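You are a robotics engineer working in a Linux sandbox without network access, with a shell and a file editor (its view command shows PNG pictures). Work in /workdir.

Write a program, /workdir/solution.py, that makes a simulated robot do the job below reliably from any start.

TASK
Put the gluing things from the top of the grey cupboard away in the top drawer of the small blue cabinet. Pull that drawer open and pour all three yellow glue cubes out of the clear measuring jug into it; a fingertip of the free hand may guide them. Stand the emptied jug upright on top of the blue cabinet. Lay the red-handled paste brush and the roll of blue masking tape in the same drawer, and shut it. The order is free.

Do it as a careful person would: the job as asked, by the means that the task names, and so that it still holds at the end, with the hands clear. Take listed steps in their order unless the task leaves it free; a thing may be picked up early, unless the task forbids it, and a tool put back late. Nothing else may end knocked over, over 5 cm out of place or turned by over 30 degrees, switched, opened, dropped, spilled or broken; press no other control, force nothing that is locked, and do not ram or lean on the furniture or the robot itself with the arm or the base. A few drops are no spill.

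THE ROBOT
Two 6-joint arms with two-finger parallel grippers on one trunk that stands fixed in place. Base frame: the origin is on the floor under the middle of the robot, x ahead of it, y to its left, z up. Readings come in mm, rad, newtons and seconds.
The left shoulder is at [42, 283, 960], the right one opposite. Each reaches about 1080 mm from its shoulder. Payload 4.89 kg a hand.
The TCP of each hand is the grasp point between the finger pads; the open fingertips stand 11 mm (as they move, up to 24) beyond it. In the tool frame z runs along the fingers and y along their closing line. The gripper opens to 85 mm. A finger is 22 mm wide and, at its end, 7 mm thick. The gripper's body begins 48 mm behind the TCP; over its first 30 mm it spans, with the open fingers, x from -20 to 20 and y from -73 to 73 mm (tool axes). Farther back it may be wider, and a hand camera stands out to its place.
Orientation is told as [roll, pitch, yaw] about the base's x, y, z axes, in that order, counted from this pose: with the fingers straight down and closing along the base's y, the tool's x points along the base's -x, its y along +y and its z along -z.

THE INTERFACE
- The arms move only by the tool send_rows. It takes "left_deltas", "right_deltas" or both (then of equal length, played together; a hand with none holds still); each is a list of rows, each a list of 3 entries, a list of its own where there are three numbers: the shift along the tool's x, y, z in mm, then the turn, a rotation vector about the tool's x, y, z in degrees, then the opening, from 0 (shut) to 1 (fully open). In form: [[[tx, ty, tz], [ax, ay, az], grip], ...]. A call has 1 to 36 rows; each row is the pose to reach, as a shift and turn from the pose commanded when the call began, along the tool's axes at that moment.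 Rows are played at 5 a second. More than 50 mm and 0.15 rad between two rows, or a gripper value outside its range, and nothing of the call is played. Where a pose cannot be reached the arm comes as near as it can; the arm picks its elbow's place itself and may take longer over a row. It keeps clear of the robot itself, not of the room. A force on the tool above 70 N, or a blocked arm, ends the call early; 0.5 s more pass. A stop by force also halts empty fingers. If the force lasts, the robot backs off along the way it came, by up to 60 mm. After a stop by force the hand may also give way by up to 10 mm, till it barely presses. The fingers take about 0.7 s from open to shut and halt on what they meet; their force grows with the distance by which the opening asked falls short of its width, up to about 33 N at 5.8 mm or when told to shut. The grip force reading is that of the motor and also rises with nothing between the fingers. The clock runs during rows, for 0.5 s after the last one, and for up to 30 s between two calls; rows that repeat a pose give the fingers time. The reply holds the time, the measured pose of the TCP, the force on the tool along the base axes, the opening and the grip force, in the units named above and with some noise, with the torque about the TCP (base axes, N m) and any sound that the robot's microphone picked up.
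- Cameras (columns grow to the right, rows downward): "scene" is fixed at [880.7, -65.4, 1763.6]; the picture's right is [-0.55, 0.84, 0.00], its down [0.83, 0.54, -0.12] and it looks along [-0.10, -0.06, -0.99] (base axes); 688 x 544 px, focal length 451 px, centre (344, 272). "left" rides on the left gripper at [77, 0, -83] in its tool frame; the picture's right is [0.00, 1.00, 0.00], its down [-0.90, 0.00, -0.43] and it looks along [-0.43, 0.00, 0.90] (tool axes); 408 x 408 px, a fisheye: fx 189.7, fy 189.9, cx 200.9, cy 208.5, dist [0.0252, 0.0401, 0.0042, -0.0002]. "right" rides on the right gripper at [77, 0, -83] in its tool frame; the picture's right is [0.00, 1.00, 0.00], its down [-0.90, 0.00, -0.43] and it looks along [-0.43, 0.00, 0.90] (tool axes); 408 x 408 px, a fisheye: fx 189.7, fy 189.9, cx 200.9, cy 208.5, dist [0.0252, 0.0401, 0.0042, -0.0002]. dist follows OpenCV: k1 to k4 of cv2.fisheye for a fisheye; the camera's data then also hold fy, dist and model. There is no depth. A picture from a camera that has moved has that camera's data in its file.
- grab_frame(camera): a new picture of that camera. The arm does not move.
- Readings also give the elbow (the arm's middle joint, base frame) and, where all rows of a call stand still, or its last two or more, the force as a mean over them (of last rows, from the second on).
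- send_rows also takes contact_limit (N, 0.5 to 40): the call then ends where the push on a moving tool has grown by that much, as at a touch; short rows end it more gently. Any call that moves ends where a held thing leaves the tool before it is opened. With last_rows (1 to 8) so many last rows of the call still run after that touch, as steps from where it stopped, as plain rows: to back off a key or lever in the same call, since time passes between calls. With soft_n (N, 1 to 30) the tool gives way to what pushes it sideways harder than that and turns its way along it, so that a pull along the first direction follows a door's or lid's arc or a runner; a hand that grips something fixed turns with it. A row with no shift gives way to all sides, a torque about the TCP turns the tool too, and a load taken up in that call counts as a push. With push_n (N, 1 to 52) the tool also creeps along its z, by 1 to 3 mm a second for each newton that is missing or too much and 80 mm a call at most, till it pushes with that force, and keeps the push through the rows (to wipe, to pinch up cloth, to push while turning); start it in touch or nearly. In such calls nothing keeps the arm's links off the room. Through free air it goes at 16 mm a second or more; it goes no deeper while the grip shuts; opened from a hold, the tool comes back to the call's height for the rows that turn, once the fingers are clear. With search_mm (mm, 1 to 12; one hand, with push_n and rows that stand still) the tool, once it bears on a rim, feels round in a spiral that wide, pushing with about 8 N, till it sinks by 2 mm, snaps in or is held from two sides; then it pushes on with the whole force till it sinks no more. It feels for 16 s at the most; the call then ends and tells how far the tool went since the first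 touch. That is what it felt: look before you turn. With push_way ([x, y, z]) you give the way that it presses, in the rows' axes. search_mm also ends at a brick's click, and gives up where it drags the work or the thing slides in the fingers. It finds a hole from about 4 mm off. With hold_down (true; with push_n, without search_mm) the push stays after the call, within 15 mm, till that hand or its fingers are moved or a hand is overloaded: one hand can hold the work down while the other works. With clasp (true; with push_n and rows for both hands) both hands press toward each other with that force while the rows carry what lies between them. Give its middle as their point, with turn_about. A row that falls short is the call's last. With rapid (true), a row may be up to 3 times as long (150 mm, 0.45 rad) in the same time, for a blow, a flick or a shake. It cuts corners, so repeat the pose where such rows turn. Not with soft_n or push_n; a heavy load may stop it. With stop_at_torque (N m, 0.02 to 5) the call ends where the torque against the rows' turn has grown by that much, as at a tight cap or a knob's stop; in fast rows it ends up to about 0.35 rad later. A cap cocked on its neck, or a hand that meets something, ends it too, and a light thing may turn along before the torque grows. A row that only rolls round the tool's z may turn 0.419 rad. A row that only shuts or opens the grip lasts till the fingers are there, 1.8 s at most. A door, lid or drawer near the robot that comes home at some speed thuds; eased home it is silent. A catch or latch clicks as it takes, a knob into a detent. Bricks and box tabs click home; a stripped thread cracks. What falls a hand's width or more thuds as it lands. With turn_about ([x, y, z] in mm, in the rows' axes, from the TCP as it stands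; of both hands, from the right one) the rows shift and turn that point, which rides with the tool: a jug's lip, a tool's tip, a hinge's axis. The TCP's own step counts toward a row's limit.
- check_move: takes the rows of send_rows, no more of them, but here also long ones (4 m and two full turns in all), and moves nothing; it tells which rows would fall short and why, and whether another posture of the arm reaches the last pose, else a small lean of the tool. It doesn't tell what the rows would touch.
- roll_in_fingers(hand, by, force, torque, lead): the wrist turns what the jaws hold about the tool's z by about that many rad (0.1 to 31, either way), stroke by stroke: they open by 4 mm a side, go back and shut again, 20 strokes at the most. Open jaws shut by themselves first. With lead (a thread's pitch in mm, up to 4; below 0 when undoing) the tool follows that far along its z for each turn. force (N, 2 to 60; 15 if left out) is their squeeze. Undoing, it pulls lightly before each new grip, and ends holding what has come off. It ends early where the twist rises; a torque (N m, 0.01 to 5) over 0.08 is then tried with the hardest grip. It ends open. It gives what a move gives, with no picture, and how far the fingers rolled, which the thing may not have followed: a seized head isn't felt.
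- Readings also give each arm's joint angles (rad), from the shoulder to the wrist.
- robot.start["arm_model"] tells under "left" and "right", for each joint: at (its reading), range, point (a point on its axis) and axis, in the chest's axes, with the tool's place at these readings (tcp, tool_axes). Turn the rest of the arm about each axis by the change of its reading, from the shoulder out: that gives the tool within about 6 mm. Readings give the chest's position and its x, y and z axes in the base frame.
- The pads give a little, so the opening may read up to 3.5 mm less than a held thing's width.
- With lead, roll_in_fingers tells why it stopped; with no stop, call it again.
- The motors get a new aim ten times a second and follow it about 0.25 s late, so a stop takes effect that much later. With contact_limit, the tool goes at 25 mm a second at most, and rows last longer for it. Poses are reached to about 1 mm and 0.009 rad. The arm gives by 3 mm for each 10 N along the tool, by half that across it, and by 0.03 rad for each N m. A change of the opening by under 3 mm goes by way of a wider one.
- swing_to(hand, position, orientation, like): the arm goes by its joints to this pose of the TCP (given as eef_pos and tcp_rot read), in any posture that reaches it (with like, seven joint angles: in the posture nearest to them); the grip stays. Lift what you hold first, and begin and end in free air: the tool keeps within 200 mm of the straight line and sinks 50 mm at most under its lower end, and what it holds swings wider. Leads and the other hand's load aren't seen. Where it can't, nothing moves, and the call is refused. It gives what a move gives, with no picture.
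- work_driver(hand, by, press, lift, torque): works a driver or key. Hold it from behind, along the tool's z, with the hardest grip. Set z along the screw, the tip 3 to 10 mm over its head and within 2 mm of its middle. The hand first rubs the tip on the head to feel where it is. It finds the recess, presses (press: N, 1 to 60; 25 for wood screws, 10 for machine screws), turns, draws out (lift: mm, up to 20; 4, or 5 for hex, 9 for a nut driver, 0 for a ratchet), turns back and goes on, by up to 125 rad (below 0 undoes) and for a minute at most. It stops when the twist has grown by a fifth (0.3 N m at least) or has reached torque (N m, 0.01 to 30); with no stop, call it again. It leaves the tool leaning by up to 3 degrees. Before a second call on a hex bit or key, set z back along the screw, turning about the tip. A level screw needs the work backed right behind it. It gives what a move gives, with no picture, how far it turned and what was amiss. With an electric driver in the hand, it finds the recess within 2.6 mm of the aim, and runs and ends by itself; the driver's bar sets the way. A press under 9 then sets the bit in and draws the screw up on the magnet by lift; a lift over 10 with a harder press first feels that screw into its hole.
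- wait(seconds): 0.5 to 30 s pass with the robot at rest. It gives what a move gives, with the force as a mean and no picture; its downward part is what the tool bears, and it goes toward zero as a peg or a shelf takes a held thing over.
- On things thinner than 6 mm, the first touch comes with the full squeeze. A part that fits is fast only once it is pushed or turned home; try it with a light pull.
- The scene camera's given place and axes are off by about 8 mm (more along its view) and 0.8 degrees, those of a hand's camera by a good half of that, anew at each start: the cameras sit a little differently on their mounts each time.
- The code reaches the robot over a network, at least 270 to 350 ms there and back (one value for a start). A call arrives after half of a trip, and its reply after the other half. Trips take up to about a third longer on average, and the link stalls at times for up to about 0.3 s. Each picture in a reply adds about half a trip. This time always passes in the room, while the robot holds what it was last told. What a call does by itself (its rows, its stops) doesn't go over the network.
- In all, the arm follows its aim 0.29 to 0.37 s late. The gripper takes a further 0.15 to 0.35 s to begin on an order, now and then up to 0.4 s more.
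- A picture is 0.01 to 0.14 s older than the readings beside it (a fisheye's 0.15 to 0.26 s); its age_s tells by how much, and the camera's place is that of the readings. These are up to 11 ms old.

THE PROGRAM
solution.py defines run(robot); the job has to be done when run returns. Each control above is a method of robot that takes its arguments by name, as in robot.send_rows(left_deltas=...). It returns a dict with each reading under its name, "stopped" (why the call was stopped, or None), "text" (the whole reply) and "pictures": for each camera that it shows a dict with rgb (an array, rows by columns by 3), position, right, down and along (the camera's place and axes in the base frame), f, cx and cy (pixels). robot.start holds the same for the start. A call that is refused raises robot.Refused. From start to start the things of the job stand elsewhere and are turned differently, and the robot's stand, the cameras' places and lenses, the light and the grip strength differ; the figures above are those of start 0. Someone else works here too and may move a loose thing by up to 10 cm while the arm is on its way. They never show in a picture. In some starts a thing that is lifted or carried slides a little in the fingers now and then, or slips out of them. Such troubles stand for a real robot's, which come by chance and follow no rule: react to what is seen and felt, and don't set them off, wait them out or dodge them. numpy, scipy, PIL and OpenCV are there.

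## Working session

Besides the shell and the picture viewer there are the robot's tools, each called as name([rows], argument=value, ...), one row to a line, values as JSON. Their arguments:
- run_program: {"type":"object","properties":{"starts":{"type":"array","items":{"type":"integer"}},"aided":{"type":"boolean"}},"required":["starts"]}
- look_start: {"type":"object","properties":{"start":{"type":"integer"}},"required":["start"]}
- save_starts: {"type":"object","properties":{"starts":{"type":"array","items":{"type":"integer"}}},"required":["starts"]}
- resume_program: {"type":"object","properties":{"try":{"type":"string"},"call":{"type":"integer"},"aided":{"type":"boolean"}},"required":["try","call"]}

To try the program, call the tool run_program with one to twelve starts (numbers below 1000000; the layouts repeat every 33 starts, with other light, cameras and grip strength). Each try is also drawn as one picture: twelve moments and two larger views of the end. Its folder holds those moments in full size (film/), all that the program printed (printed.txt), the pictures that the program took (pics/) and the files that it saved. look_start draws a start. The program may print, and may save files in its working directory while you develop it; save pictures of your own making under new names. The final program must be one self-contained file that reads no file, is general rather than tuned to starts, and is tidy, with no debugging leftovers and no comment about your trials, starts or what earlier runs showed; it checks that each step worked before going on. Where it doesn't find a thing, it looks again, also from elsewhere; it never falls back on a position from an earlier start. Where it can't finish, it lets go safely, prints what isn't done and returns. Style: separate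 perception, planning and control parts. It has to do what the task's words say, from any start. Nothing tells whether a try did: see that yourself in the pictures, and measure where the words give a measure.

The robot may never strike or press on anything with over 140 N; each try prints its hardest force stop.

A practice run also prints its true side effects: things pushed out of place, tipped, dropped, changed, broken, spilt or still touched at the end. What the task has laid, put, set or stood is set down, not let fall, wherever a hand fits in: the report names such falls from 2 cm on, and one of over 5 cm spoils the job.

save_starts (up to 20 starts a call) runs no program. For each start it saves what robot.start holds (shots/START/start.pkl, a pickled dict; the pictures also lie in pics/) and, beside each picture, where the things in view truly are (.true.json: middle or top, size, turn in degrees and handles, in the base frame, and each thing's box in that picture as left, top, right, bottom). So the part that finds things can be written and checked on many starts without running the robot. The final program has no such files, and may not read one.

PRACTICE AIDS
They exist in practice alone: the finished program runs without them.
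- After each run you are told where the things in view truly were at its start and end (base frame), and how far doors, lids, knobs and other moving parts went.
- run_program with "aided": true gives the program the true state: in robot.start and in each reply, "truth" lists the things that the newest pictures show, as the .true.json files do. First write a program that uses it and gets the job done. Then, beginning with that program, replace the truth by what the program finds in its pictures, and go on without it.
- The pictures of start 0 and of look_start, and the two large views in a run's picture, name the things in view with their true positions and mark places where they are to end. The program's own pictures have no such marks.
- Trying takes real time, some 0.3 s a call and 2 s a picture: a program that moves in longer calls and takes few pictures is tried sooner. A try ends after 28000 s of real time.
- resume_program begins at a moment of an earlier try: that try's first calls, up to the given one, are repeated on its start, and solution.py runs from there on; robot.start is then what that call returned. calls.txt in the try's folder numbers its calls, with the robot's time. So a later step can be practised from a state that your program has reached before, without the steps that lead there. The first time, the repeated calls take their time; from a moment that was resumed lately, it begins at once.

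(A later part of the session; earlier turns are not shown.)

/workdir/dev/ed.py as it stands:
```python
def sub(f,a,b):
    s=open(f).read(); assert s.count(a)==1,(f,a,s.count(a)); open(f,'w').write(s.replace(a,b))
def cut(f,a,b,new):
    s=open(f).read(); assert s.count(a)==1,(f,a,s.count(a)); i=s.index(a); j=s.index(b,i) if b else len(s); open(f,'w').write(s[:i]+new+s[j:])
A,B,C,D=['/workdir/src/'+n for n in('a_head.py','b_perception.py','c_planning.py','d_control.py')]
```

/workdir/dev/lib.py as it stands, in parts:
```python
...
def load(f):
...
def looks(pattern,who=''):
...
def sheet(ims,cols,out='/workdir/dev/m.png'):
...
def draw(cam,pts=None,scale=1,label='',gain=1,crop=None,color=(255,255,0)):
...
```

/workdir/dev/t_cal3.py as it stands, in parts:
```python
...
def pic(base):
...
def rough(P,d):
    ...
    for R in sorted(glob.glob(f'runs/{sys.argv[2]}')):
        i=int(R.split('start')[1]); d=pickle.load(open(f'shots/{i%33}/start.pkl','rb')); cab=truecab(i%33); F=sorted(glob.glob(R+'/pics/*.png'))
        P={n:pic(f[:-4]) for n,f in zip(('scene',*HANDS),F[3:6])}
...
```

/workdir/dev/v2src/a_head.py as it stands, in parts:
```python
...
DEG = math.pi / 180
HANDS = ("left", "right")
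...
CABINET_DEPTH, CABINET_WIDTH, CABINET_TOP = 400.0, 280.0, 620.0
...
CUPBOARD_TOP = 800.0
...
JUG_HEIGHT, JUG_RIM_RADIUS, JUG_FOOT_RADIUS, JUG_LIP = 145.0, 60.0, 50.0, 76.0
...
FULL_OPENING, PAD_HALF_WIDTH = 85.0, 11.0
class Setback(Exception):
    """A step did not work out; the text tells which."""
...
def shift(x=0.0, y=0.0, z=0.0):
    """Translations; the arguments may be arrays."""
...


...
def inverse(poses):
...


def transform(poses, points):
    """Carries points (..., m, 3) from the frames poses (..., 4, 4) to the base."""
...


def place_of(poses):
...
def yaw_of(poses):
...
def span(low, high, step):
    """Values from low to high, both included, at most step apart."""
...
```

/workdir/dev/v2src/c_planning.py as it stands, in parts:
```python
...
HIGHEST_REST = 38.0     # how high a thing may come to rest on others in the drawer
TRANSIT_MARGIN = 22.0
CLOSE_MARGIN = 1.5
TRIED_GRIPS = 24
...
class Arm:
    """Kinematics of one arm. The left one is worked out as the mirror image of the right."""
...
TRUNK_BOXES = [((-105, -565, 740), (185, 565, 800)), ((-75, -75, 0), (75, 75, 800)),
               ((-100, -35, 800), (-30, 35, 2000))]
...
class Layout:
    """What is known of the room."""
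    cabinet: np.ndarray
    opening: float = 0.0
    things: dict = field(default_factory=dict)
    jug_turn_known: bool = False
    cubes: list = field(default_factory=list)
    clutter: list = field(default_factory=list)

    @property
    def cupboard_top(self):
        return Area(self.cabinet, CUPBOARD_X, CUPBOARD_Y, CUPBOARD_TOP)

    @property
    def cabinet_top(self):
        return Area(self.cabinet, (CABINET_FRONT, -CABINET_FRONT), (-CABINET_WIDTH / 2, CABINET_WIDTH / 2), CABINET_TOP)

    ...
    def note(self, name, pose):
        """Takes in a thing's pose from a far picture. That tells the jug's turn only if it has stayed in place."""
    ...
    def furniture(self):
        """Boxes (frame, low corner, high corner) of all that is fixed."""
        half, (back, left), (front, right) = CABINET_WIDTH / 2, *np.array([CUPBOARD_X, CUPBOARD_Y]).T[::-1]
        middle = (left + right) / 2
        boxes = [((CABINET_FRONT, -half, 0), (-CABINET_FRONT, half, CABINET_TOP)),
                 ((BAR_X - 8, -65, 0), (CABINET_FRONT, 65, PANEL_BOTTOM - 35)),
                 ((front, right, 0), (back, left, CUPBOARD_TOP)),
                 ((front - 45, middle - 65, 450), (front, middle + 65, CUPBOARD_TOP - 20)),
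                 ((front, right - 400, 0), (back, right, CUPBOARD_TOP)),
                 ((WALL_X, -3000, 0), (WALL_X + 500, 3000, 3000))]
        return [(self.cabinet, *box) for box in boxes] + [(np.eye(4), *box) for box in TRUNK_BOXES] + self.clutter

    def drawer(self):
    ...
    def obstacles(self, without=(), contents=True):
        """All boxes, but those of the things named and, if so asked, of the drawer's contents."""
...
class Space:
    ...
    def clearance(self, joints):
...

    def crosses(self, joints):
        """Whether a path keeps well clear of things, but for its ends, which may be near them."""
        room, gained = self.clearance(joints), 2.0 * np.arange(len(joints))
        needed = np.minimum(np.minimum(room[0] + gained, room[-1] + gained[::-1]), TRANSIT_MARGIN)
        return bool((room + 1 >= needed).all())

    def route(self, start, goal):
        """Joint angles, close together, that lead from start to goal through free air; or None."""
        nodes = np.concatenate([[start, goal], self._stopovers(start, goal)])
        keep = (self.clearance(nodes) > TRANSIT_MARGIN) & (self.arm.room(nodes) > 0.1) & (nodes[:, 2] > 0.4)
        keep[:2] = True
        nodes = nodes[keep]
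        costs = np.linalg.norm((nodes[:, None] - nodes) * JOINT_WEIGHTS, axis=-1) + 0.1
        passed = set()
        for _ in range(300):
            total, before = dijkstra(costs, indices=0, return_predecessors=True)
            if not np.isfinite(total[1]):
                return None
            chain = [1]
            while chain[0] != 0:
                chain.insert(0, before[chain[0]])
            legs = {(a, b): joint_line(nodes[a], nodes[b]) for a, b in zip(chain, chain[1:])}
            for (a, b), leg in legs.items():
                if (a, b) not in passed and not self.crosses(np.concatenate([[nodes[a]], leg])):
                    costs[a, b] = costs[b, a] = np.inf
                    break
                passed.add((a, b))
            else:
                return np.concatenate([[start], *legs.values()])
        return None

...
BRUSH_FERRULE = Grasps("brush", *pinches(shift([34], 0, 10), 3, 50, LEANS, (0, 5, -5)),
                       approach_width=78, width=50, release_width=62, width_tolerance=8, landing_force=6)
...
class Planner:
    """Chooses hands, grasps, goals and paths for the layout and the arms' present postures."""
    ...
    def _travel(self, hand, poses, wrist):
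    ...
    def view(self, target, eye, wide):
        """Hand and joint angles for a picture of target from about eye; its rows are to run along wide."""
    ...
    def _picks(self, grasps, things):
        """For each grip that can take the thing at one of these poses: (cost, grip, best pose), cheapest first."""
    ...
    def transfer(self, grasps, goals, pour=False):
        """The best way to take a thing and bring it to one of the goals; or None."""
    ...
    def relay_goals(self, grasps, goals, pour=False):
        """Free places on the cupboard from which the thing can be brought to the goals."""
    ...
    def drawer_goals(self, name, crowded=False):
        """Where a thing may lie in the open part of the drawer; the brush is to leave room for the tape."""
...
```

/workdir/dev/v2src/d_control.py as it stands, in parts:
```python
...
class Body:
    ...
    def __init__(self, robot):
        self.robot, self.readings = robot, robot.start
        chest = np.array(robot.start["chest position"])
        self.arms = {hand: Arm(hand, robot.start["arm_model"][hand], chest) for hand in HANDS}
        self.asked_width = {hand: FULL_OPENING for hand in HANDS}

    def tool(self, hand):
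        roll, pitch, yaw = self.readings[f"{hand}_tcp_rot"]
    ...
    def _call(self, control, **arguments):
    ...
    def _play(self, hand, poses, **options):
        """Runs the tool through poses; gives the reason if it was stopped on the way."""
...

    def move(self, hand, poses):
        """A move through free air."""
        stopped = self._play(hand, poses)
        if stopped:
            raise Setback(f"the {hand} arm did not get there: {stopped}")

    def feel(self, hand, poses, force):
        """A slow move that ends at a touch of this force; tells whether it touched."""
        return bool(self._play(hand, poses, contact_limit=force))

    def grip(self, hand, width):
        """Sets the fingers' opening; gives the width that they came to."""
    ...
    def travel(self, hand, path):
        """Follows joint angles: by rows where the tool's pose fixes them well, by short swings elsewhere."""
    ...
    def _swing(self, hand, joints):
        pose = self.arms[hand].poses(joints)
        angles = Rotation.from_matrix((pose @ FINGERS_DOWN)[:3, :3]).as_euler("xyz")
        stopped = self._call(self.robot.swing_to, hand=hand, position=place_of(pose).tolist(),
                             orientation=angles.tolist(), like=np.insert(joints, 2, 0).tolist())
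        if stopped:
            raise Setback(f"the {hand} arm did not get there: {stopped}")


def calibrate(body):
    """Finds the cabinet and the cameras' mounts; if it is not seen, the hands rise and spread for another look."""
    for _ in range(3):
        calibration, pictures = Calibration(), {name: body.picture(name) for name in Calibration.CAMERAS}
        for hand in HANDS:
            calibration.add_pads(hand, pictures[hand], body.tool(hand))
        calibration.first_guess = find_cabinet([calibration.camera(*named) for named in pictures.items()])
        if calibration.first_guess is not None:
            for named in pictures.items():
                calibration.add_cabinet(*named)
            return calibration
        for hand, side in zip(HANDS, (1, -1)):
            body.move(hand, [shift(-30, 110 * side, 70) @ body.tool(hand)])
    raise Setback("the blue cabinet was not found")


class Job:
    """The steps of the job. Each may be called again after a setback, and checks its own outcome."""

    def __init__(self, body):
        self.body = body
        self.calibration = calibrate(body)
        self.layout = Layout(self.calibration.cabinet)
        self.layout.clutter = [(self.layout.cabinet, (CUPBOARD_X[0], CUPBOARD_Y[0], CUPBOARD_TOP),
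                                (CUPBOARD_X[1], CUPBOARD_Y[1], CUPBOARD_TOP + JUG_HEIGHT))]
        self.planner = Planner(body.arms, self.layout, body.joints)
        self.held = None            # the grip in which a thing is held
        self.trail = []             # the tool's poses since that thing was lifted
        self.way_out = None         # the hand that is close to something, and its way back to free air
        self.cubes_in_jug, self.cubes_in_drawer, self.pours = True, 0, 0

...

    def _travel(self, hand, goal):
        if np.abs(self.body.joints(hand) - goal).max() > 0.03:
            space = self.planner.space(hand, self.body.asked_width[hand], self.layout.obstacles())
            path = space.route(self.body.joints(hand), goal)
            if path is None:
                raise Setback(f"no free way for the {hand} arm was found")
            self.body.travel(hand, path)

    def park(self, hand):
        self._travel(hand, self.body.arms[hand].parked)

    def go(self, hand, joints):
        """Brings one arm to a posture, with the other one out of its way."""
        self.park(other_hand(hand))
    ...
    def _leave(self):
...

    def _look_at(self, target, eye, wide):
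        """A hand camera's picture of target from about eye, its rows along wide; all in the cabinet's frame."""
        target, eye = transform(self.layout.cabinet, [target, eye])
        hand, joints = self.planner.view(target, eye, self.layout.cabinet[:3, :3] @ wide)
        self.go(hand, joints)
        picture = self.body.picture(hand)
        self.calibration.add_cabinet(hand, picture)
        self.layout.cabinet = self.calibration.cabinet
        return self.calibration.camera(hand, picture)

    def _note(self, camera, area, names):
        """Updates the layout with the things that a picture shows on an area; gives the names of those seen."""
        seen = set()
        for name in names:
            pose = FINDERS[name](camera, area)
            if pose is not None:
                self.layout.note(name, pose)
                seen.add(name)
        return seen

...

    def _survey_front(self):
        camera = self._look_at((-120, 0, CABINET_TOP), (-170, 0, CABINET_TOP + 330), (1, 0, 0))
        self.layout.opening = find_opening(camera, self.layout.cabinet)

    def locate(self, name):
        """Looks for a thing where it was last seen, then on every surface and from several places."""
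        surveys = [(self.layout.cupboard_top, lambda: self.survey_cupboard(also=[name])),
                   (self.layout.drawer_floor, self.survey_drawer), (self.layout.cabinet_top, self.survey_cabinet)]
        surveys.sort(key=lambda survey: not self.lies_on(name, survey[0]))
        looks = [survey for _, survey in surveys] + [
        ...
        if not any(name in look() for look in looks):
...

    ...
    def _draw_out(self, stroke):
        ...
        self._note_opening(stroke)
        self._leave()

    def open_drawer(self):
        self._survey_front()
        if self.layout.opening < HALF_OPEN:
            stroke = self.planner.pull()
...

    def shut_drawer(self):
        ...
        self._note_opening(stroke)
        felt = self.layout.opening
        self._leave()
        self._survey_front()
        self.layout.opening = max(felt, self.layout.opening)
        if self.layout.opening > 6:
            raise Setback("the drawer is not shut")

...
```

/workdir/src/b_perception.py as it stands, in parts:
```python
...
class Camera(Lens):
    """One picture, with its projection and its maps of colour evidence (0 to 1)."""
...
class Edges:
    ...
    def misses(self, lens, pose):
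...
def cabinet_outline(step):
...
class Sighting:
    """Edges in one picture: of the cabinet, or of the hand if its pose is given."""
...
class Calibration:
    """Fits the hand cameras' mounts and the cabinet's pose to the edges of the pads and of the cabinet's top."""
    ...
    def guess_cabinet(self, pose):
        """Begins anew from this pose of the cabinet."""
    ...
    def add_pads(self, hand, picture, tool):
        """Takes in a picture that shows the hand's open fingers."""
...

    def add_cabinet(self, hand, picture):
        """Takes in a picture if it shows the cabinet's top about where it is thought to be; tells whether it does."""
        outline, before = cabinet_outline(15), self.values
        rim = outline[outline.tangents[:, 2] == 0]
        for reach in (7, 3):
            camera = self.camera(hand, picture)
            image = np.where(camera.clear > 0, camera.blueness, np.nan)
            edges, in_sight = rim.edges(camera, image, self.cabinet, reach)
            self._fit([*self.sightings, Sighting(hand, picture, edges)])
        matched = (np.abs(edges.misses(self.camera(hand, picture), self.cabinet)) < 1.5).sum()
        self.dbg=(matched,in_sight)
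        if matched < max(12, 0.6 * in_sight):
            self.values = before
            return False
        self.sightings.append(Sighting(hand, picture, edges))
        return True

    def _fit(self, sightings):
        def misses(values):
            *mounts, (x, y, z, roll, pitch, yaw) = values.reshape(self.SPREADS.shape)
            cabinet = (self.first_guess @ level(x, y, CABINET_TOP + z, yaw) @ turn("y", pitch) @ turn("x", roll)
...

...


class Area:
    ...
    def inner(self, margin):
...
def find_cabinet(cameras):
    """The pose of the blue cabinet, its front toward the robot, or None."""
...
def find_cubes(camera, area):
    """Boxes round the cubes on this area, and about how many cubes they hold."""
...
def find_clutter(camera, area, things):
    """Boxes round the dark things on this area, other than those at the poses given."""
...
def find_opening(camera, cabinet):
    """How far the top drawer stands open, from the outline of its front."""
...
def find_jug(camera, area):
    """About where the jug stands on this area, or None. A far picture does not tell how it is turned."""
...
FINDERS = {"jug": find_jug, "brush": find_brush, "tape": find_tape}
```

```bash
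cd /workdir; tail -n 32 /tmp/bash_jobs.1000/6d793fb0854e/stdout | cut -c1-3500; cat /tmp/bash_jobs.1000/6d793fb0854e/stderr
```

```text
012_start6 rough(-2.7,1.2,-0.0) close(0.4,-4.5,0.4) first(0.6,-1.5,-0.1) worst [1.2 2.1 0.2] +74/74 +58/58 +51/65 +28/30 +91/92 +45/45 +53/65 +55/55 +52/65 +44/45 +77/77
012_start8 rough(-5.7,0.3,0.2) close(-3.5,-8.2,0.4) first(-1.2,-3.1,0.1) worst [1.2 3.1 0.1] +82/82 +55/55 -17/29 +29/31 +89/92 +45/46 -15/29 +39/45 -17/29 +49/54 +86/89
013_start0 rough(0.5,-0.9,0.7) close(-0.6,-7.6,-0.3) first(-1.8,-3.4,-0.2) worst [1.8 3.6 0.3] +82/82 +53/53 +18/30 +30/32 +91/92 +46/46 -17/29 +18/30 +44/44 +18/30 +57/57 +88/89
013_start10 rough(-9.5,7.8,-0.1) close(5.8,-4.2,-0.0) first(1.9,0.3,0.1) worst [2.  2.1 0.1] +72/72 +63/63 +53/65 +37/37 +92/92 +44/44 +53/65 +45/45 +53/65 +45/45 +89/89
013_start11 rough(-0.8,1.7,2.0) close(-0.4,1.0,1.3) first(-1.0,0.9,-0.2) worst [1.9 0.9 0.2] +69/69 +54/54 -14/27 +28/31 +92/92 +44/44 -16/28 +44/45 -15/27 +43/45 +87/90
013_start12 rough(-7.6,0.9,-0.2) close(-3.8,-4.9,-0.1) first(-1.4,-0.2,0.0) worst [1.7 0.5 0.1] +77/77 +52/52 -17/29 +30/34 +90/92 +45/45 +18/30 +44/45 -17/29 +57/57 +89/90
013_start14 rough(-0.9,-1.0,0.4) close(-2.6,-1.9,-2.4) first(-3.1,-0.6,-0.6) worst [3.1 1.4 0.6] +86/86 +53/53 -15/28 +37/39 +92/92 +45/45 -16/28 -17/29 -15/27 -15/27 +44/46 -16/28
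013_start17 rough(12.7,2.6,1.4) close(0.2,-1.0,-0.6) first(-0.9,1.6,0.1) worst [1.7 1.6 0.2] +90/90 +59/59 -15/27 +36/36 +92/92 +46/46 -15/27 +44/45 -16/28 +44/45 +92/92
013_start2 rough(6.8,-1.8,1.9) close(1.1,-5.6,-0.2) first(-0.6,-0.7,-0.1) worst [1.3 0.7 0.1] +75/75 +56/56 -13/25 +30/34 +92/92 +45/45 -13/27 +44/45 -14/27 -15/27 +53/55 +88/88
013_start21 rough(9.0,2.2,2.3) close(1.1,-5.5,0.1) first(-0.6,-2.9,-0.2) worst [0.6 2.9 0.2] +90/90 +56/56 -17/29 +38/40 +92/92 +44/45 +18/30 +55/57 -17/29 +42/45 +89/89
013_start27 rough(3.0,4.0,2.0) close(1.5,0.7,0.1) first(-1.0,3.2,0.1) worst [1.  3.2 0.1] +74/74 +54/54 +33/45 +28/30 +91/92 +43/45 +33/45 +40/45 +51/65 +50/55 +88/89
013_start4 rough(-4.0,-2.7,0.3) close(1.7,-6.3,-0.0) first(0.7,-1.9,-0.0) worst [0.7 1.9 0. ] +74/74 +55/55 -17/29 +30/32 +92/92 +44/45 -15/29 +56/57 -16/29 -17/29 +44/45 +76/76
013_start7 rough(-4.5,-4.9,1.6) close(1.2,-6.7,-0.5) first(0.5,-2.4,-0.3) worst [0.5 2.4 0.3] +76/76 +58/58 -17/29 +29/31 +91/92 +44/45 -16/29 +54/56 -17/30 +51/56 +80/90
013_start9 rough(6.8,5.4,4.1) close(-1.4,0.3,0.4) first(-1.3,2.1,-0.0) worst [1.3 2.1 0.1] +70/70 +51/51 +28/39 +36/36 +26/39 +29/30 +92/92 +52/52 +28/40 +28/39 +53/53 +29/41
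first 28 new/old mean [2.11 0.  ] p90 [3.29 0.  ] max [3.82 0.  ]
brushsurvey 76 new/old mean [2.55 2.48] p90 [4.43 3.99] max [5.87 5.87]
tapesurvey 104 new/old mean [1.33 1.2 ] p90 [2.48 1.94] max [3.92 3.26]
brush_track 129 new/old mean [4.05 4.06] p90 [4.06 4.12] max [94.07 94.05]
tape_track 131 new/old mean [1.18 1.16] p90 [2.04 1.92] max [3.51 3.55]
335 rough(10.2,-2.9,1.4) close(0.9,-0.3,-0.3) l+55/55(3.4,-0.0,-0.2) l+55/55(4.0,-0.6,-0.2) l+55/55(4.4,-1.1,-0.2) l+55/55(4.6,-1.4,-0.2)
345 rough(-5.8,-7.3,0.5) close(5.1,-9.7,-0.5) l+89/89(4.7,-5.6,-0.4) l+51/51(2.2,-4.6,0.1) r+27/33(4.8,-5.1,0.1) r+35/36(2.9,-7.8,0.1)
348 rough(13.5,-4.4,-0.4) close(1.9,-6.5,-0.1) l+75/75(-0.7,-4.7,0.0) l+56/56(0.9,-1.1,-0.1) r+52/65(0.8,-1.8,-0.2) r+28/33(0.8,-1.5,-0.2)
349 rough(-8.4,-2.4,0.4) close(-2.8,-8.4,0.0) l+76/76(-1.0,-3.4,0.0) l+55/55(-1.0,-1.0,0.0) r+52/65(1.8,2.9,-0.2) r+30/32(-2.2,4.4,0.2)
352 rough(-4.8,-12.3,0.8) close(3.7,-15.0,1.3) l+90/90(10.9,-9.4,0.1) l+55/55(-2.0,-2.1,-0.1) r-15/28(-2.0,-2.1,-0.1) r+37/37(-1.9,-1.9,-0.1)
353 rough(29.9,17.1,0.6) close(-1.4,1.1,0.3) l+76/76(-4.5,1.4,0.2) l+45/45(-1.3,-0.1,0.3) r-14/32(-1.3,-0.1,0.3) r+37/39(-1.1,0.5,0.4)
354 rough(-0.1,-5.4,0.3) close(3.4,-7.3,-0.5) l+74/74(-0.2,-2.2,-0.6) l+55/55(-0.4,-2.1,-0.5) r+32/43(-0.4,-1.8,-0.4) r+36/36(-0.0,-1.4,-0.4)
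355 rough(-1.6,7.5,1.0) close(7.3,13.9,-1.1) r-55/92(7.3,13.9,-1.1) r-40/92(7.3,13.9,-1.1) r-29/92(7.3,13.9,-1.1) r-35/92(7.3,13.9,-1.1)
356 rough(-2.1,3.2,0.6) close(-3.6,0.9,-0.3) l+79/79(-2.3,3.4,-0.1) l+56/56(-1.6,-0.5,-0.1) r+14/19(-1.7,-0.4,-0.1) r+37/37(-2.0,3.7,-0.1)
359 rough(-6.2,-6.1,1.3) close(16.6,5.9,-0.4) l+76/76(14.3,5.9,-0.4) l+50/51(10.5,-3.5,-0.7) r-16/29(10.5,-3.5,-0.7) r+36/36(10.7,-3.0,-0.6)
361 rough(4.3,-2.8,4.6) close(-5.7,1.8,-0.1) r-25/82(-5.7,1.8,-0.1) r+60/61(-17.2,13.2,1.0) r+37/49(2.1,2.1,-0.5) r+32/34(1.8,-0.3,-0.4)
362 rough(-15.3,6.3,-0.8) close(2.3,-4.6,-0.5) l+78/78(0.6,-2.9,-0.3) l+57/57(-0.6,-0.1,-0.2) r+21/31(-1.5,0.2,-0.2) r+28/38(-3.7,3.6,0.7)
0 2 (1.7,-0.9,0.7)  | 1 2 (7.1,2.0,1.0)  | 2 2 (5.6,-1.8,2.6)  | 3 2 (-1.5,-1.9,1.8)  | 4 2 (-4.0,-2.7,0.3)  | 5 2 (2.0,4.3,0.7)  | 6 2 (-2.7,1.2,-0.0)  | 7 2 (-4.5,-4.9,1.6)  | 8 2 (-5.9,0.6,0.2)  | 9 2 (6.8,5.4,4.4)  | 10 2 (-9.5,7.8,-0.1)  | 11 2 (-0.8,1.7,2.0)  | 12 2 (-7.4,1.2,-0.2)  | 13 2 (7.1,-2.4,0.9)  | 14 2 (-0.9,-1.0,0.4)  | 15 2 (4.2,-3.5,1.2)  | 16 2 (-4.2,-12.1,-0.6)  | 17 2 (11.5,2.5,1.4)  | 18 2 (-6.0,-4.4,0.3)  | 19 2 (-0.7,3.7,0.9)  | 20 2 (8.3,-3.6,1.2)  | 21 2 (9.0,2.2,2.3)  | 22 2 (5.2,-1.0,-0.1)  | 23 2 (-4.5,-2.5,-0.0)  | 24 2 (-6.5,-8.1,-0.2)  | 25 2 (-5.8,-5.6,-0.4)  | 26 2 (2.6,-3.4,0.5)  | 27 2 (3.3,3.0,2.2)  | 28 2 (4.1,0.9,0.2)  | 29 2 (-3.4,-2.7,-0.5)  | 30 2 (2.2,-6.3,-0.8)  | 31 2 (12.5,-6.4,-0.4)  | 32 2 (24.2,-10.2,-1.8)  | 33 2 (1.0,-7.0,-0.4)  | 42 2 (-8.8,-2.8,-1.9)  | 48 2 (-13.6,2.2,2.8)  | 66 2 (-7.7,-7.1,-0.7)  | 75 2 (4.9,-1.8,1.0)  | 335 2 (6.8,-0.8,1.4)  | 355 2 (0.3,2.3,0.6)  | 362 2 (-13.3,7.5,-1.1)  | 1000 2 (12.3,-2.8,-0.1)  | 2000 2 (13.6,0.1,5.5)  | 2001 2 (7.3,-2.3,-1.8)  | 2002 2 (3.5,-1.5,-0.3)  | 2003 2 (10.5,3.4,0.9)  | 2004 2 (8.8,-11.3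,-0.1)  | 2005 2 (-5.1,1.1,-0.1)  | 2006 2 (-5.5,3.5,1.0)  | 2007 2 (-4.6,1.5,-0.6)  | 2008 2 (-0.5,3.6,2.9)  | 2009 2 (2.7,-7.3,-0.5)  | 2010 2 (-0.6,1.3,-0.1)  | 2011 2 (-2.8,2.9,0.8)  | 2012 2 (-3.4,1.9,2.0)  | 2013 2 (-5.4,-6.0,-0.3)  | 2014 2 (-6.3,13.7,-0.5)  | 2015 2 (-4.9,2.2,-0.9)  | 2016 2 (7.9,-3.2,0.7)  | 2017 2 (-10.9,-0.8,0.3)  | 2018 2 (-7.0,-8.5,-0.1)  | 2019 2 (11.0,-1.3,-0.1)  | 2020 2 (9.7,-7.4,-0.3)  | 2021 2 (0.8,-2.9,-0.4)  | 2022 2 (4.5,-1.6,-0.1)  | 2023 2 (5.0,6.5,0.6)  | 2024 2 (2.7,2.2,1.2)  | 2025 2 (2.0,-4.3,-0.8)  | 2026 2 (13.3,4.8,3.0)  | 2027 2 (-3.1,-0.0,4.1)  | 2028 2 (-1.8,0.6,1.4)  | 2029 2 (-1.2,-5.2,0.3)  | 2030 2 (11.1,-5.0,-0.4)  | 2031 2 (-3.3,-9.1,0.2)  | 2032 2 (15.8,2.3,2.2)  | 2033 2 (3.9,4.4,1.8)  | 2034 2 (11.1,-6.1,-0.4)  | 2035 2 (1.0,5.5,-1.3)  | 2036 2 (8.2,-2.5,-0.3)  | 2037 2 (4.4,6.0,-0.2)  | 2038 2 (-3.4,-5.2,-0.5)  | 2039 2 (6.5,4.9,0.5)  | 5003 2 (-1.9,-3.8,-0.1)  | 
```

```bash
cd /workdir; python3 - <<'E'
exec(open('/workdir/dev/t_cal3.py').read().split("if __name__=='__main__':\n  if")[0])
def cp(p):
    T=np.eye(4); T[:3,:3]=np.array([p['right'],p['down'],p['along']]).T; T[:3,3]=p['position']; return T
for i in (0,5,335,25,355,2005):
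    d=pickle.load(open(f'shots/{i}/start.pkl','rb'))
    print(i,[ (inverse(tool(d,h))@cp(d['pictures'][h]))[:3,2:].T.round(3).tolist() for h in HANDS],d['left_eef_pos'])
E
```

```text
0 [[[-0.431, -0.002, 0.902], [76.7, -1.2, -84.2]], [[-0.431, -0.002, 0.902], [76.4, -0.6, -83.6]]] [577.0, 217.0, 1122.2]
5 [[[-0.43, 0.0, 0.903], [76.2, 0.9, -83.9]], [[-0.43, 0.0, 0.903], [77.0, 0.6, -83.4]]] [577.0, 209.8, 1128.0]
335 [[[-0.432, 0.0, 0.902], [76.1, -0.5, -83.8]], [[-0.432, 0.001, 0.902], [76.4, 0.1, -83.5]]] [535.7, 165.3, 1021.6]
25 [[[-0.43, 0.001, 0.903], [75.5, -0.4, -84.1]], [[-0.43, -0.0, 0.903], [76.2, 0.2, -83.7]]] [559.7, -26.8, 1064.9]
355 [[[-0.43, 0.001, 0.903], [76.1, 1.4, -84.0]], [[-0.43, 0.001, 0.903], [77.2, 0.9, -83.8]]] [559.1, -37.3, 1096.9]
2005 [[[-0.43, -0.001, 0.903], [78.5, 0.2, -84.2]], [[-0.43, -0.001, 0.903], [77.4, -0.5, -83.6]]] [560.6, -5.3, 1039.1]
```

save_starts(starts=[345,348,349,352,353,354,356,359,361])

```text
shots/345: start.pkl, pics/000_scene.true.json, pics/000_right.true.json, pics/000_left.true.json
shots/348: start.pkl, pics/000_scene.true.json, pics/000_right.true.json, pics/000_left.true.json
shots/349: start.pkl, pics/000_scene.true.json, pics/000_right.true.json, pics/000_left.true.json
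shots/352: start.pkl, pics/000_scene.true.json, pics/000_right.true.json, pics/000_left.true.json
shots/353: start.pkl, pics/000_scene.true.json, pics/000_right.true.json, pics/000_left.true.json
shots/354: start.pkl, pics/000_scene.true.json, pics/000_right.true.json, pics/000_left.true.json
shots/356: start.pkl, pics/000_scene.true.json, pics/000_right.true.json, pics/000_left.true.json
shots/359: start.pkl, pics/000_scene.true.json, pics/000_right.true.json, pics/000_left.true.json
shots/361: start.pkl, pics/000_scene.true.json, pics/000_right.true.json, pics/000_left.true.json
```

```bash
cd /workdir; sed -i "s/shots\/{i%33}\/start.pkl/shots\/{i}\/start.pkl/; s/cab=truecab(i%33); F=/cab=truecab(i); F=/" dev/t_cal3.py; python3 dev/t_cal3.py un '014*'
```

```text
335 rough(7.2,0.4,1.5) close(-1.6,-1.3,-0.1) l+55/55(0.5,-0.8,-0.1) l+55/55(0.5,-1.3,-0.1) l+55/55(0.6,-1.4,-0.1) l+55/55(0.5,-1.6,-0.1)
345 rough(-4.9,3.1,0.5) close(1.2,-6.6,-0.6) l+89/89(-0.2,-2.9,-0.3) l+51/51(-0.0,-2.0,0.1) r+27/33(0.1,-2.0,0.1) r+35/36(-0.1,0.1,0.2)
348 rough(5.4,-2.8,-1.0) close(2.7,-0.8,0.2) l+75/75(0.7,1.5,0.1) l+56/56(0.4,-0.5,0.1) r+52/65(0.5,-0.8,-0.0) r+28/33(0.4,-0.4,0.1)
349 rough(-8.2,-2.1,0.3) close(-2.0,-7.3,-0.3) l+76/76(-2.1,-3.1,-0.2) l+55/55(-1.7,-2.1,0.1) r+53/65(-1.7,-2.1,0.0) r+30/32(-1.4,-1.3,0.1)
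352 rough(-3.7,-4.4,1.1) close(0.9,-3.9,-0.4) l+91/91(-1.4,-1.2,-0.2) l+55/55(-1.8,-1.1,-0.1) r-14/28(-1.8,-1.1,-0.1) r+37/37(-1.8,-1.2,-0.1)
353 rough(10.2,0.6,-0.5) close(4.9,-2.1,0.2) l+76/76(1.4,0.9,0.1) l+45/45(0.9,-0.4,0.0) r-15/28(0.9,-0.4,0.0) r+36/38(0.9,-0.4,0.0)
354 rough(2.1,-6.9,0.4) close(2.0,-5.0,-0.3) l+74/74(0.7,-0.6,-0.4) l+55/55(-0.0,-0.7,-0.2) r+32/43(0.0,-0.4,-0.1) r+36/36(-0.1,-1.2,-0.3)
355 rough(0.3,2.3,0.6) close(-0.9,-1.6,0.4) r+92/92(-2.6,0.1,-0.1) r+92/92(-2.8,0.1,-0.1) r+92/92(-2.9,0.5,0.1) r+92/92(-2.8,0.5,0.0)
356 rough(-2.2,3.5,0.6) close(0.0,-0.6,1.3) l+80/80(0.2,0.1,0.0) l+56/56(0.0,-0.7,-0.0) r+14/18(0.1,-0.8,-0.0) r+36/36(0.0,-0.7,-0.0)
359 rough(-5.8,-0.3,-0.0) close(0.9,-2.3,-0.2) l+76/76(-1.8,0.4,-0.3) l+56/56(-1.9,-1.2,-0.1) r-16/28(-1.9,-1.2,-0.1) r+36/36(-1.9,-1.2,-0.1)
361 rough(2.6,0.4,1.5) close(-1.3,-1.2,-0.7) r+81/81(-1.0,1.5,0.0) r+60/60(-0.7,1.7,0.1) r+36/48(-0.7,0.8,0.0) r+32/34(-0.6,0.8,0.0)
362 rough(-14.5,6.3,-0.6) close(-0.0,-3.6,-0.3) l+78/78(0.3,0.0,-0.1) l+57/57(-0.0,0.7,-0.1) r+20/32(-0.0,0.7,-0.1) r+36/38(-0.1,0.7,-0.1)
```

```bash
cd /workdir; python3 - <<'E'
exec(open('/workdir/dev/t_cal3.py').read().split("if __name__=='__main__':\n  if")[0])
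def cp(p):
    T=np.eye(4); T[:3,:3]=np.array([p['right'],p['down'],p['along']]).T; T[:3,3]=p['position']; return T
for r in ('013_start9','013_start0'):
  for d in list(looks(r))[1:16]:
    print(d['cam'][0],(inverse(tool(d['last'],d['cam']))@cp(d['pic']))[:3,3].round(1).tolist(),end=' ')
  print()
E
```

```text
l [76.0, -0.8, -84.3] r [76.3, 0.3, -83.3] r [76.9, 0.6, -83.5] r [77.6, 0.3, -83.7] r [76.8, 1.0, -83.2] r [76.2, 0.3, -82.7] r [76.3, -0.3, -83.5] r [75.9, 0.1, -83.6] r [76.0, -0.1, -83.4] r [76.3, 0.7, -83.5] r [76.2, 0.6, -82.7] r [77.5, -0.4, -82.8] r [77.2, -0.2, -82.8] r [77.3, -0.7, -82.9] r [76.7, -0.0, -83.6] 
l [76.7, -1.2, -84.2] r [76.4, -0.6, -83.7] l [78.5, -0.0, -84.1] l [75.7, 0.7, -84.1] r [77.4, 0.6, -83.5] r [76.0, -0.5, -82.8] r [77.8, 0.4, -82.3] r [77.5, 0.3, -82.6] r [77.6, 0.2, -82.6] l [75.9, 0.6, -83.8] l [75.6, 0.2, -84.1] r [77.2, 0.4, -83.1] r [77.2, 0.6, -83.8] r [77.4, 0.6, -83.2] r [77.2, 0.5, -83.6] 
```

```bash
cd /workdir; python3 - <<'E'
exec(open('dev/ed.py').read())
cut(B,'    def add_cabinet(self, hand, picture):','    def _fit(self','''    def add_cabinet(self, hand, picture):
        """Takes in a picture if it shows the cabinet's top about where it is thought to be.

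        Gives the share of the top's edges in sight that were matched.
        """
        outline, before = cabinet_outline(15), self.values
        rim = outline[outline.tangents[:, 2] == 0]
        for reach in (7, 3):
            camera = self.camera(hand, picture)
            image = np.where(camera.clear > 0, camera.blueness, np.nan)
            edges, in_sight = rim.edges(camera, image, self.cabinet, reach)
            self._fit([*self.sightings, Sighting(hand, picture, edges)])
        matched = (np.abs(edges.misses(self.camera(hand, picture), self.cabinet)) < 1.5).sum()
        if matched < max(12, 0.4 * in_sight):
            self.values = before
            return 0.0
        self.sightings.append(Sighting(hand, picture, edges))
        return matched / in_sight

''')
sub(C,'''    clutter: list = field(default_factory=list)
''','''    clutter: list = None        # on the cupboard; None as long as its top has not been looked at
''')
sub(C,'''        return [(self.cabinet, *box) for box in boxes] + [(np.eye(4), *box) for box in TRUNK_BOXES] + self.clutter
''','''        unseen = [(self.cabinet, (front, right, CUPBOARD_TOP), (back, left, CUPBOARD_TOP + JUG_HEIGHT))]
        return ([(self.cabinet, *box) for box in boxes] + [(np.eye(4), *box) for box in TRUNK_BOXES]
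                + (unseen if self.clutter is None else self.clutter))
''')
sub(C,'''TRANSIT_MARGIN = 22.0
''','''TRANSIT_MARGIN, WARY_MARGIN = 22.0, 50.0
''')
sub(C,'''    def crosses(self, joints):''','''    def crosses(self, joints, margin=TRANSIT_MARGIN):''')
sub(C,'''room[-1] + gained[::-1]), TRANSIT_MARGIN)''','''room[-1] + gained[::-1]), margin)''')
sub(C,'''    def route(self, start, goal):''','''    def route(self, start, goal, margin):''')
sub(C,'''keep = (self.clearance(nodes) > TRANSIT_MARGIN)''','''keep = (self.clearance(nodes) > margin)''')
sub(C,'''np.concatenate([[nodes[a]], leg])):''','''np.concatenate([[nodes[a]], leg]), margin):''')
cut(D,'def calibrate(body):','class Job:','''def get_bearings(body):
    """The cameras' calibration and the cabinet's rough pose; if it is not seen, the hands rise and spread."""
    for _ in range(3):
        calibration, cameras = Calibration(), [Camera(body.picture("scene"))]
        for hand in HANDS:
            picture = body.picture(hand)
            calibration.add_pads(hand, picture, body.tool(hand))
            cameras.append(calibration.camera(hand, picture))
        cabinet = find_cabinet(cameras)
        if cabinet is not None:
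            return calibration, cabinet
        for hand, side in zip(HANDS, (1, -1)):
            body.move(hand, [shift(-30, 110 * side, 70) @ body.tool(hand)])
    raise Setback("the blue cabinet was not found")


''')
cut(D,'        self.calibration = calibrate(body)','        self.planner = Planner(','''        self.calibration, cabinet = get_bearings(body)
        self.layout = Layout(cabinet)
''')
sub(D,'''        self.held = None            # the grip''','''        self.margin = WARY_MARGIN   # wide while the layout is in doubt
        self.held = None            # the grip''')
cut(D,'    def _travel(self, hand, goal):','    def park(self','''    def _travel(self, hand, goal):
        start = self.body.joints(hand)
        if np.abs(start - goal).max() < 0.03:
            return
        space = self.planner.space(hand, self.body.asked_width[hand], self.layout.obstacles())
        for margin in span(WARY_MARGIN if self.body.bumped else self.margin, TRANSIT_MARGIN, 15):
            path = space.route(start, goal, margin)
            if path is not None:
                self.body.travel(hand, path)
                return
        raise Setback(f"no free way for the {hand} arm was found")

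''')
cut(D,'    def _look_at(self','    def _note(self','''    def _picture_of(self, target, eye, wide):
        """A hand and its picture of target from about eye, the rows along wide; all in the cabinet's frame."""
        target, eye = transform(self.layout.cabinet, [target, eye])
        hand, joints = self.planner.view(target, eye, self.layout.cabinet[:3, :3] @ wide)
        self.go(hand, joints)
        return hand, self.body.picture(hand)

    def _look_at(self, target, eye, wide):
        """Such a picture, calibrated."""
        hand, picture = self._picture_of(target, eye, wide)
        self.calibration.add_cabinet(hand, picture)
        self.layout.cabinet = self.calibration.cabinet
        return self.calibration.camera(hand, picture)

    def _measure_cabinet(self):
        """Looks for the cabinet from close above, till a picture shows its top just where it has been found."""
        for x, height in ((-170, 330), (-60, 400), (-260, 400)):
            hand, picture = self._picture_of((-120, 0, CABINET_TOP), (x, 0, CABINET_TOP + height), (1, 0, 0))
            cabinet = find_cabinet([self.calibration.camera(hand, picture)])
            if cabinet is not None:
                self.calibration.guess_cabinet(cabinet)
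                if self.calibration.add_cabinet(hand, picture) > 0.75:
                    self.layout.cabinet, self.margin = self.calibration.cabinet, TRANSIT_MARGIN
                    self.layout.opening = find_opening(self.calibration.camera(hand, picture), self.layout.cabinet)
                    return
        raise Setback("the cabinet was not made out from close by")

''')
cut(D,'    def _survey_front(self):','    def locate(self','')
sub(D,'''    def open_drawer(self):
        self._survey_front()
''','''    def open_drawer(self):
        self._measure_cabinet()
''')
sub(D,'''        felt = self.layout.opening
        self._leave()
        self._survey_front()
        self.layout.opening = max(felt, self.layout.opening)
''','''        self._leave()
        camera = self._look_at((-120, 0, CABINET_TOP), (-170, 0, CABINET_TOP + 330), (1, 0, 0))
        self.layout.opening = max(self.layout.opening, find_opening(camera, self.layout.cabinet))
''')
sub(D,'''        self.asked_width = {hand: FULL_OPENING for hand in HANDS}
''','''        self.asked_width = {hand: FULL_OPENING for hand in HANDS}
        self.bumped = False         # whether a move through free air has met something
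''')
cut(D,'    def move(self, hand, poses):','    def feel(self','''    def move(self, hand, poses):
        """A move through free air. Once one has met something, all later ones go slowly and end at a touch."""
        self._expect_free(hand, self._play(hand, poses, **({"contact_limit": 20} if self.bumped else {})))

    def _expect_free(self, hand, stopped):
        if stopped:
            self.bumped = self.bumped or "force" in stopped
            raise Setback(f"the {hand} arm did not get there: {stopped}")

''')
cut(D,'        stopped = self._call(self.robot.swing_to','def get_bearings','''        self._expect_free(hand, self._call(self.robot.swing_to, hand=hand, position=place_of(pose).tolist(),
                                           orientation=angles.tolist(), like=np.insert(joints, 2, 0).tolist()))


''')
E
grep -h "stopped\|fell" runs/01*/log.txt | grep -o "stopped.*" | sed 's/[0-9]\+/N/g' | cut -c1-110 | sort | uniq -c | sort -rn | head; cat runs/014_start362/printed.txt; ls runs/014_start362/pics/*.png | xargs -n1 basename | tr '\n' ' '
```

```text
     83 stopped in row N (right hand): the force on the tool changed by as much as was asked; the commanded pose now 
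     30 stopped in row N (right hand): the force on the tool changed by as much as was asked; the commanded pose now l
     14 stopped in row N (right hand): the force on the tool changed by as much as was asked; the commanded pose now  
     10 stopped in row N (left hand): the force on the tool changed by as much as was asked; the commanded pose now l 
      9 stopped in row N (left hand): the force on the tool changed by as much as was asked; the commanded pose now l
      5 stopped in row N (left hand): the force on the tool changed by as much as was asked; the commanded pose now li
      4 stopped in row N (right hand): the held thing left the tool; the commanded pose is now the measured one
Setback: the brush is no longer where it was.
Setback: no way to set the brush down was found.
Setback: no way to move the brush was found.
Setback: no way to move the brush was found.
Setback: no way to move the brush was found.
Setback: no way to move the brush was found.
Setback: no way to move the brush was found.
Setback: no way to move the brush was found.
Setback: no way to move the brush was found.
Setback: no way to move the brush was found.
Setback: no way to move the brush was found.
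Setback: no way to move the brush was found.
Not done: laying the brush in the drawer.
000_left.png 000_right.png 000_scene.png 001_scene.png 002_left.png 003_right.png 007_left.png 024_left.png 038_right.png 041_right.png 049_right.png 051_right.png 054_right.png 081_left.png 084_left.png 090_right.png 094_right.png 096_right.png 098_right.png 102_right.png 104_right.png 106_right.png 108_right.png 119_right.png 120_right.png 122_right.png 124_right.png 126_right.png 130_right.png 132_right.png 134_right.png 148_right.png 151_right.png 152_right.png 154_right.png 155_right.png 157_right.png 158_right.png 169_right.png 
```

```bash
cd /workdir; cat > dev/t_362.py <<'E'
exec(open('/workdir/dev/t_cal3.py').read().split("if __name__=='__main__':\n  if")[0])
i=362; R=f'runs/014_start{i}/pics/'; d=pickle.load(open(f'shots/{i}/start.pkl','rb'))
P={n:pic(R+f) for n,f in zip(('scene',*HANDS),('001_scene','002_left','003_right'))}
cal,p=rough(P,d); q=pic(R+'007_left'); cal.guess_cabinet(find_cabinet([cal.camera('left',q)]))
def look(f):
    h=f.split('_')[1]; q=pic(R+f); cal.add_cabinet(h,q); return cal.camera(h,q)
for f in ('007_left','024_left','038_right'): look(f)
L=Layout(cal.cabinet); ims=[]
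c=look('081_left'); L.note('jug',find_jug(c,L.cabinet_top)); ims.append(draw(c))
c=look('084_left'); L.opening=find_opening(c,L.cabinet); L.cubes,n=find_cubes(c,L.drawer_floor); ims.append(draw(c))
print(L.opening,n,[(place_of(inverse(L.cabinet)@b[0]).round(),b[2]) for b in L.cubes],L.things['jug'][:3,3])
arms={h:Arm(h,d['arm_model'][h],np.array(d['chest position'])) for h in HANDS}
PL=Planner(arms,L,lambda h:arms[h].parked)
def desc(t): return t and (t.grip.hand,t.grip.wrist,round(float(t.cost),1),'lean',round(math.degrees(math.acos(-t.grip.hold[2,2]))))
if __name__=='__main__':
  for f in ('102_right','119_right','151_right'):
    c=look(f); ims.append(draw(c))
    for n in ('brush','tape'):
        p=FINDERS[n](c,L.cupboard_top)
        if p is not None: L.things[n]=p
    L.clutter=find_clutter(c,L.cupboard_top.inner(15),L.things)
    print(f,{k:(place_of(v).round(),round(yaw_of(v)/DEG)) for k,v in L.things.items()},len(L.clutter))
    print(' picks',[(round(float(c),1),g.hand,g.wrist) for c,g,_ in PL._picks(BRUSH_FERRULE,L.things['brush'][None])])
    for cr in (False,True):
        g=PL.drawer_goals('brush',cr); print(' goals',len(g.poses),desc(PL.transfer(BRUSH_FERRULE,g)),end=' ')
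        st=PL.relay_goals(BRUSH_FERRULE,g); print('stations',len(st.poses),desc(PL.transfer(BRUSH_FERRULE,st)))
  sheet(ims+[draw(Camera(pic(R+f))) for f in ('108_right','148_right','169_right')],4)
E
python3 dev/t_362.py
```

```text
301.0 3 [(array([-429.,   69.,  516.]), (np.float64(31.25), np.float64(46.25), 32.0))] [892.91 206.96 620.  ]
102_right {'jug': (array([893., 207., 620.]), 0), 'brush': (array([1040., -379.,  800.]), -158), 'tape': (array([1035., -197.,  800.]), 0)} 1
 picks [(1.0, 'right', 1), (1.0, 'right', 1), (1.3, 'right', 1), (1.4, 'right', 1), (1.4, 'right', 1), (1.4, 'right', 1), (1.4, 'right', 1), (1.4, 'right', 1), (1.7, 'right', 1), (1.7, 'right', 1), (1.7, 'right', 1), (1.7, 'right', 1), (1.7, 'right', 1), (1.8, 'right', 1), (1.8, 'right', 1), (1.8, 'right', 1), (1.8, 'right', 1), (1.8, 'right', 1), (2.1, 'right', 1), (2.1, 'right', 1), (2.1, 'right', 1), (2.1, 'right', 1), (2.3, 'right', 1), (2.4, 'right', 1), (2.7, 'right', 1), (2.7, 'right', 1), (2.7, 'right', 1), (4.1, 'right', -1)]
 goals 819 ('right', 1, 1.1, 'lean', 24) stations 358 ('right', 1, 1.2, 'lean', 24)
 goals 1496 ('right', 1, 1.1, 'lean', 24) stations 358 ('right', 1, 1.2, 'lean', 24)
119_right {'jug': (array([893., 207., 620.]), 0), 'brush': (array([1040., -377.,  800.]), -159), 'tape': (array([1035., -197.,  800.]), 0)} 1
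 picks [(1.0, 'right', 1), (1.0, 'right', 1), (1.3, 'right', 1), (1.4, 'right', 1), (1.4, 'right', 1), (1.4, 'right', 1), (1.4, 'right', 1), (1.4, 'right', 1), (1.7, 'right', 1), (1.7, 'right', 1), (1.7, 'right', 1), (1.7, 'right', 1), (1.7, 'right', 1), (1.8, 'right', 1), (1.8, 'right', 1), (1.8, 'right', 1), (1.8, 'right', 1), (1.8, 'right', 1), (2.1, 'right', 1), (2.1, 'right', 1), (2.1, 'right', 1), (2.2, 'right', 1), (2.3, 'right', 1), (2.4, 'right', 1), (2.6, 'right', 1), (2.7, 'right', 1), (2.8, 'right', 1), (4.0, 'right', -1)]
 goals 819 None stations 358 None
 goals 1496 None stations 358 None
151_right {'jug': (array([893., 207., 620.]), 0), 'brush': (array([1041., -377.,  800.]), -160), 'tape': (array([1035., -197.,  800.]), 0)} 1
 picks [(1.0, 'right', 1), (1.0, 'right', 1), (1.3, 'right', 1), (1.4, 'right', 1), (1.4, 'right', 1), (1.4, 'right', 1), (1.4, 'right', 1), (1.4, 'right', 1), (1.7, 'right', 1), (1.7, 'right', 1), (1.7, 'right', 1), (1.8, 'right', 1), (1.8, 'right', 1), (1.8, 'right', 1), (1.8, 'right', 1), (1.8, 'right', 1), (1.8, 'right', 1), (1.8, 'right', 1), (2.1, 'right', 1), (2.1, 'right', 1), (2.1, 'right', 1), (2.3, 'right', 1), (2.4, 'right', 1), (2.4, 'right', 1), (2.6, 'right', 1), (2.6, 'right', 1), (2.9, 'right', 1), (4.0, 'right', -1)]
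 goals 819 None stations 358 None
 goals 1496 None stations 358 None
```

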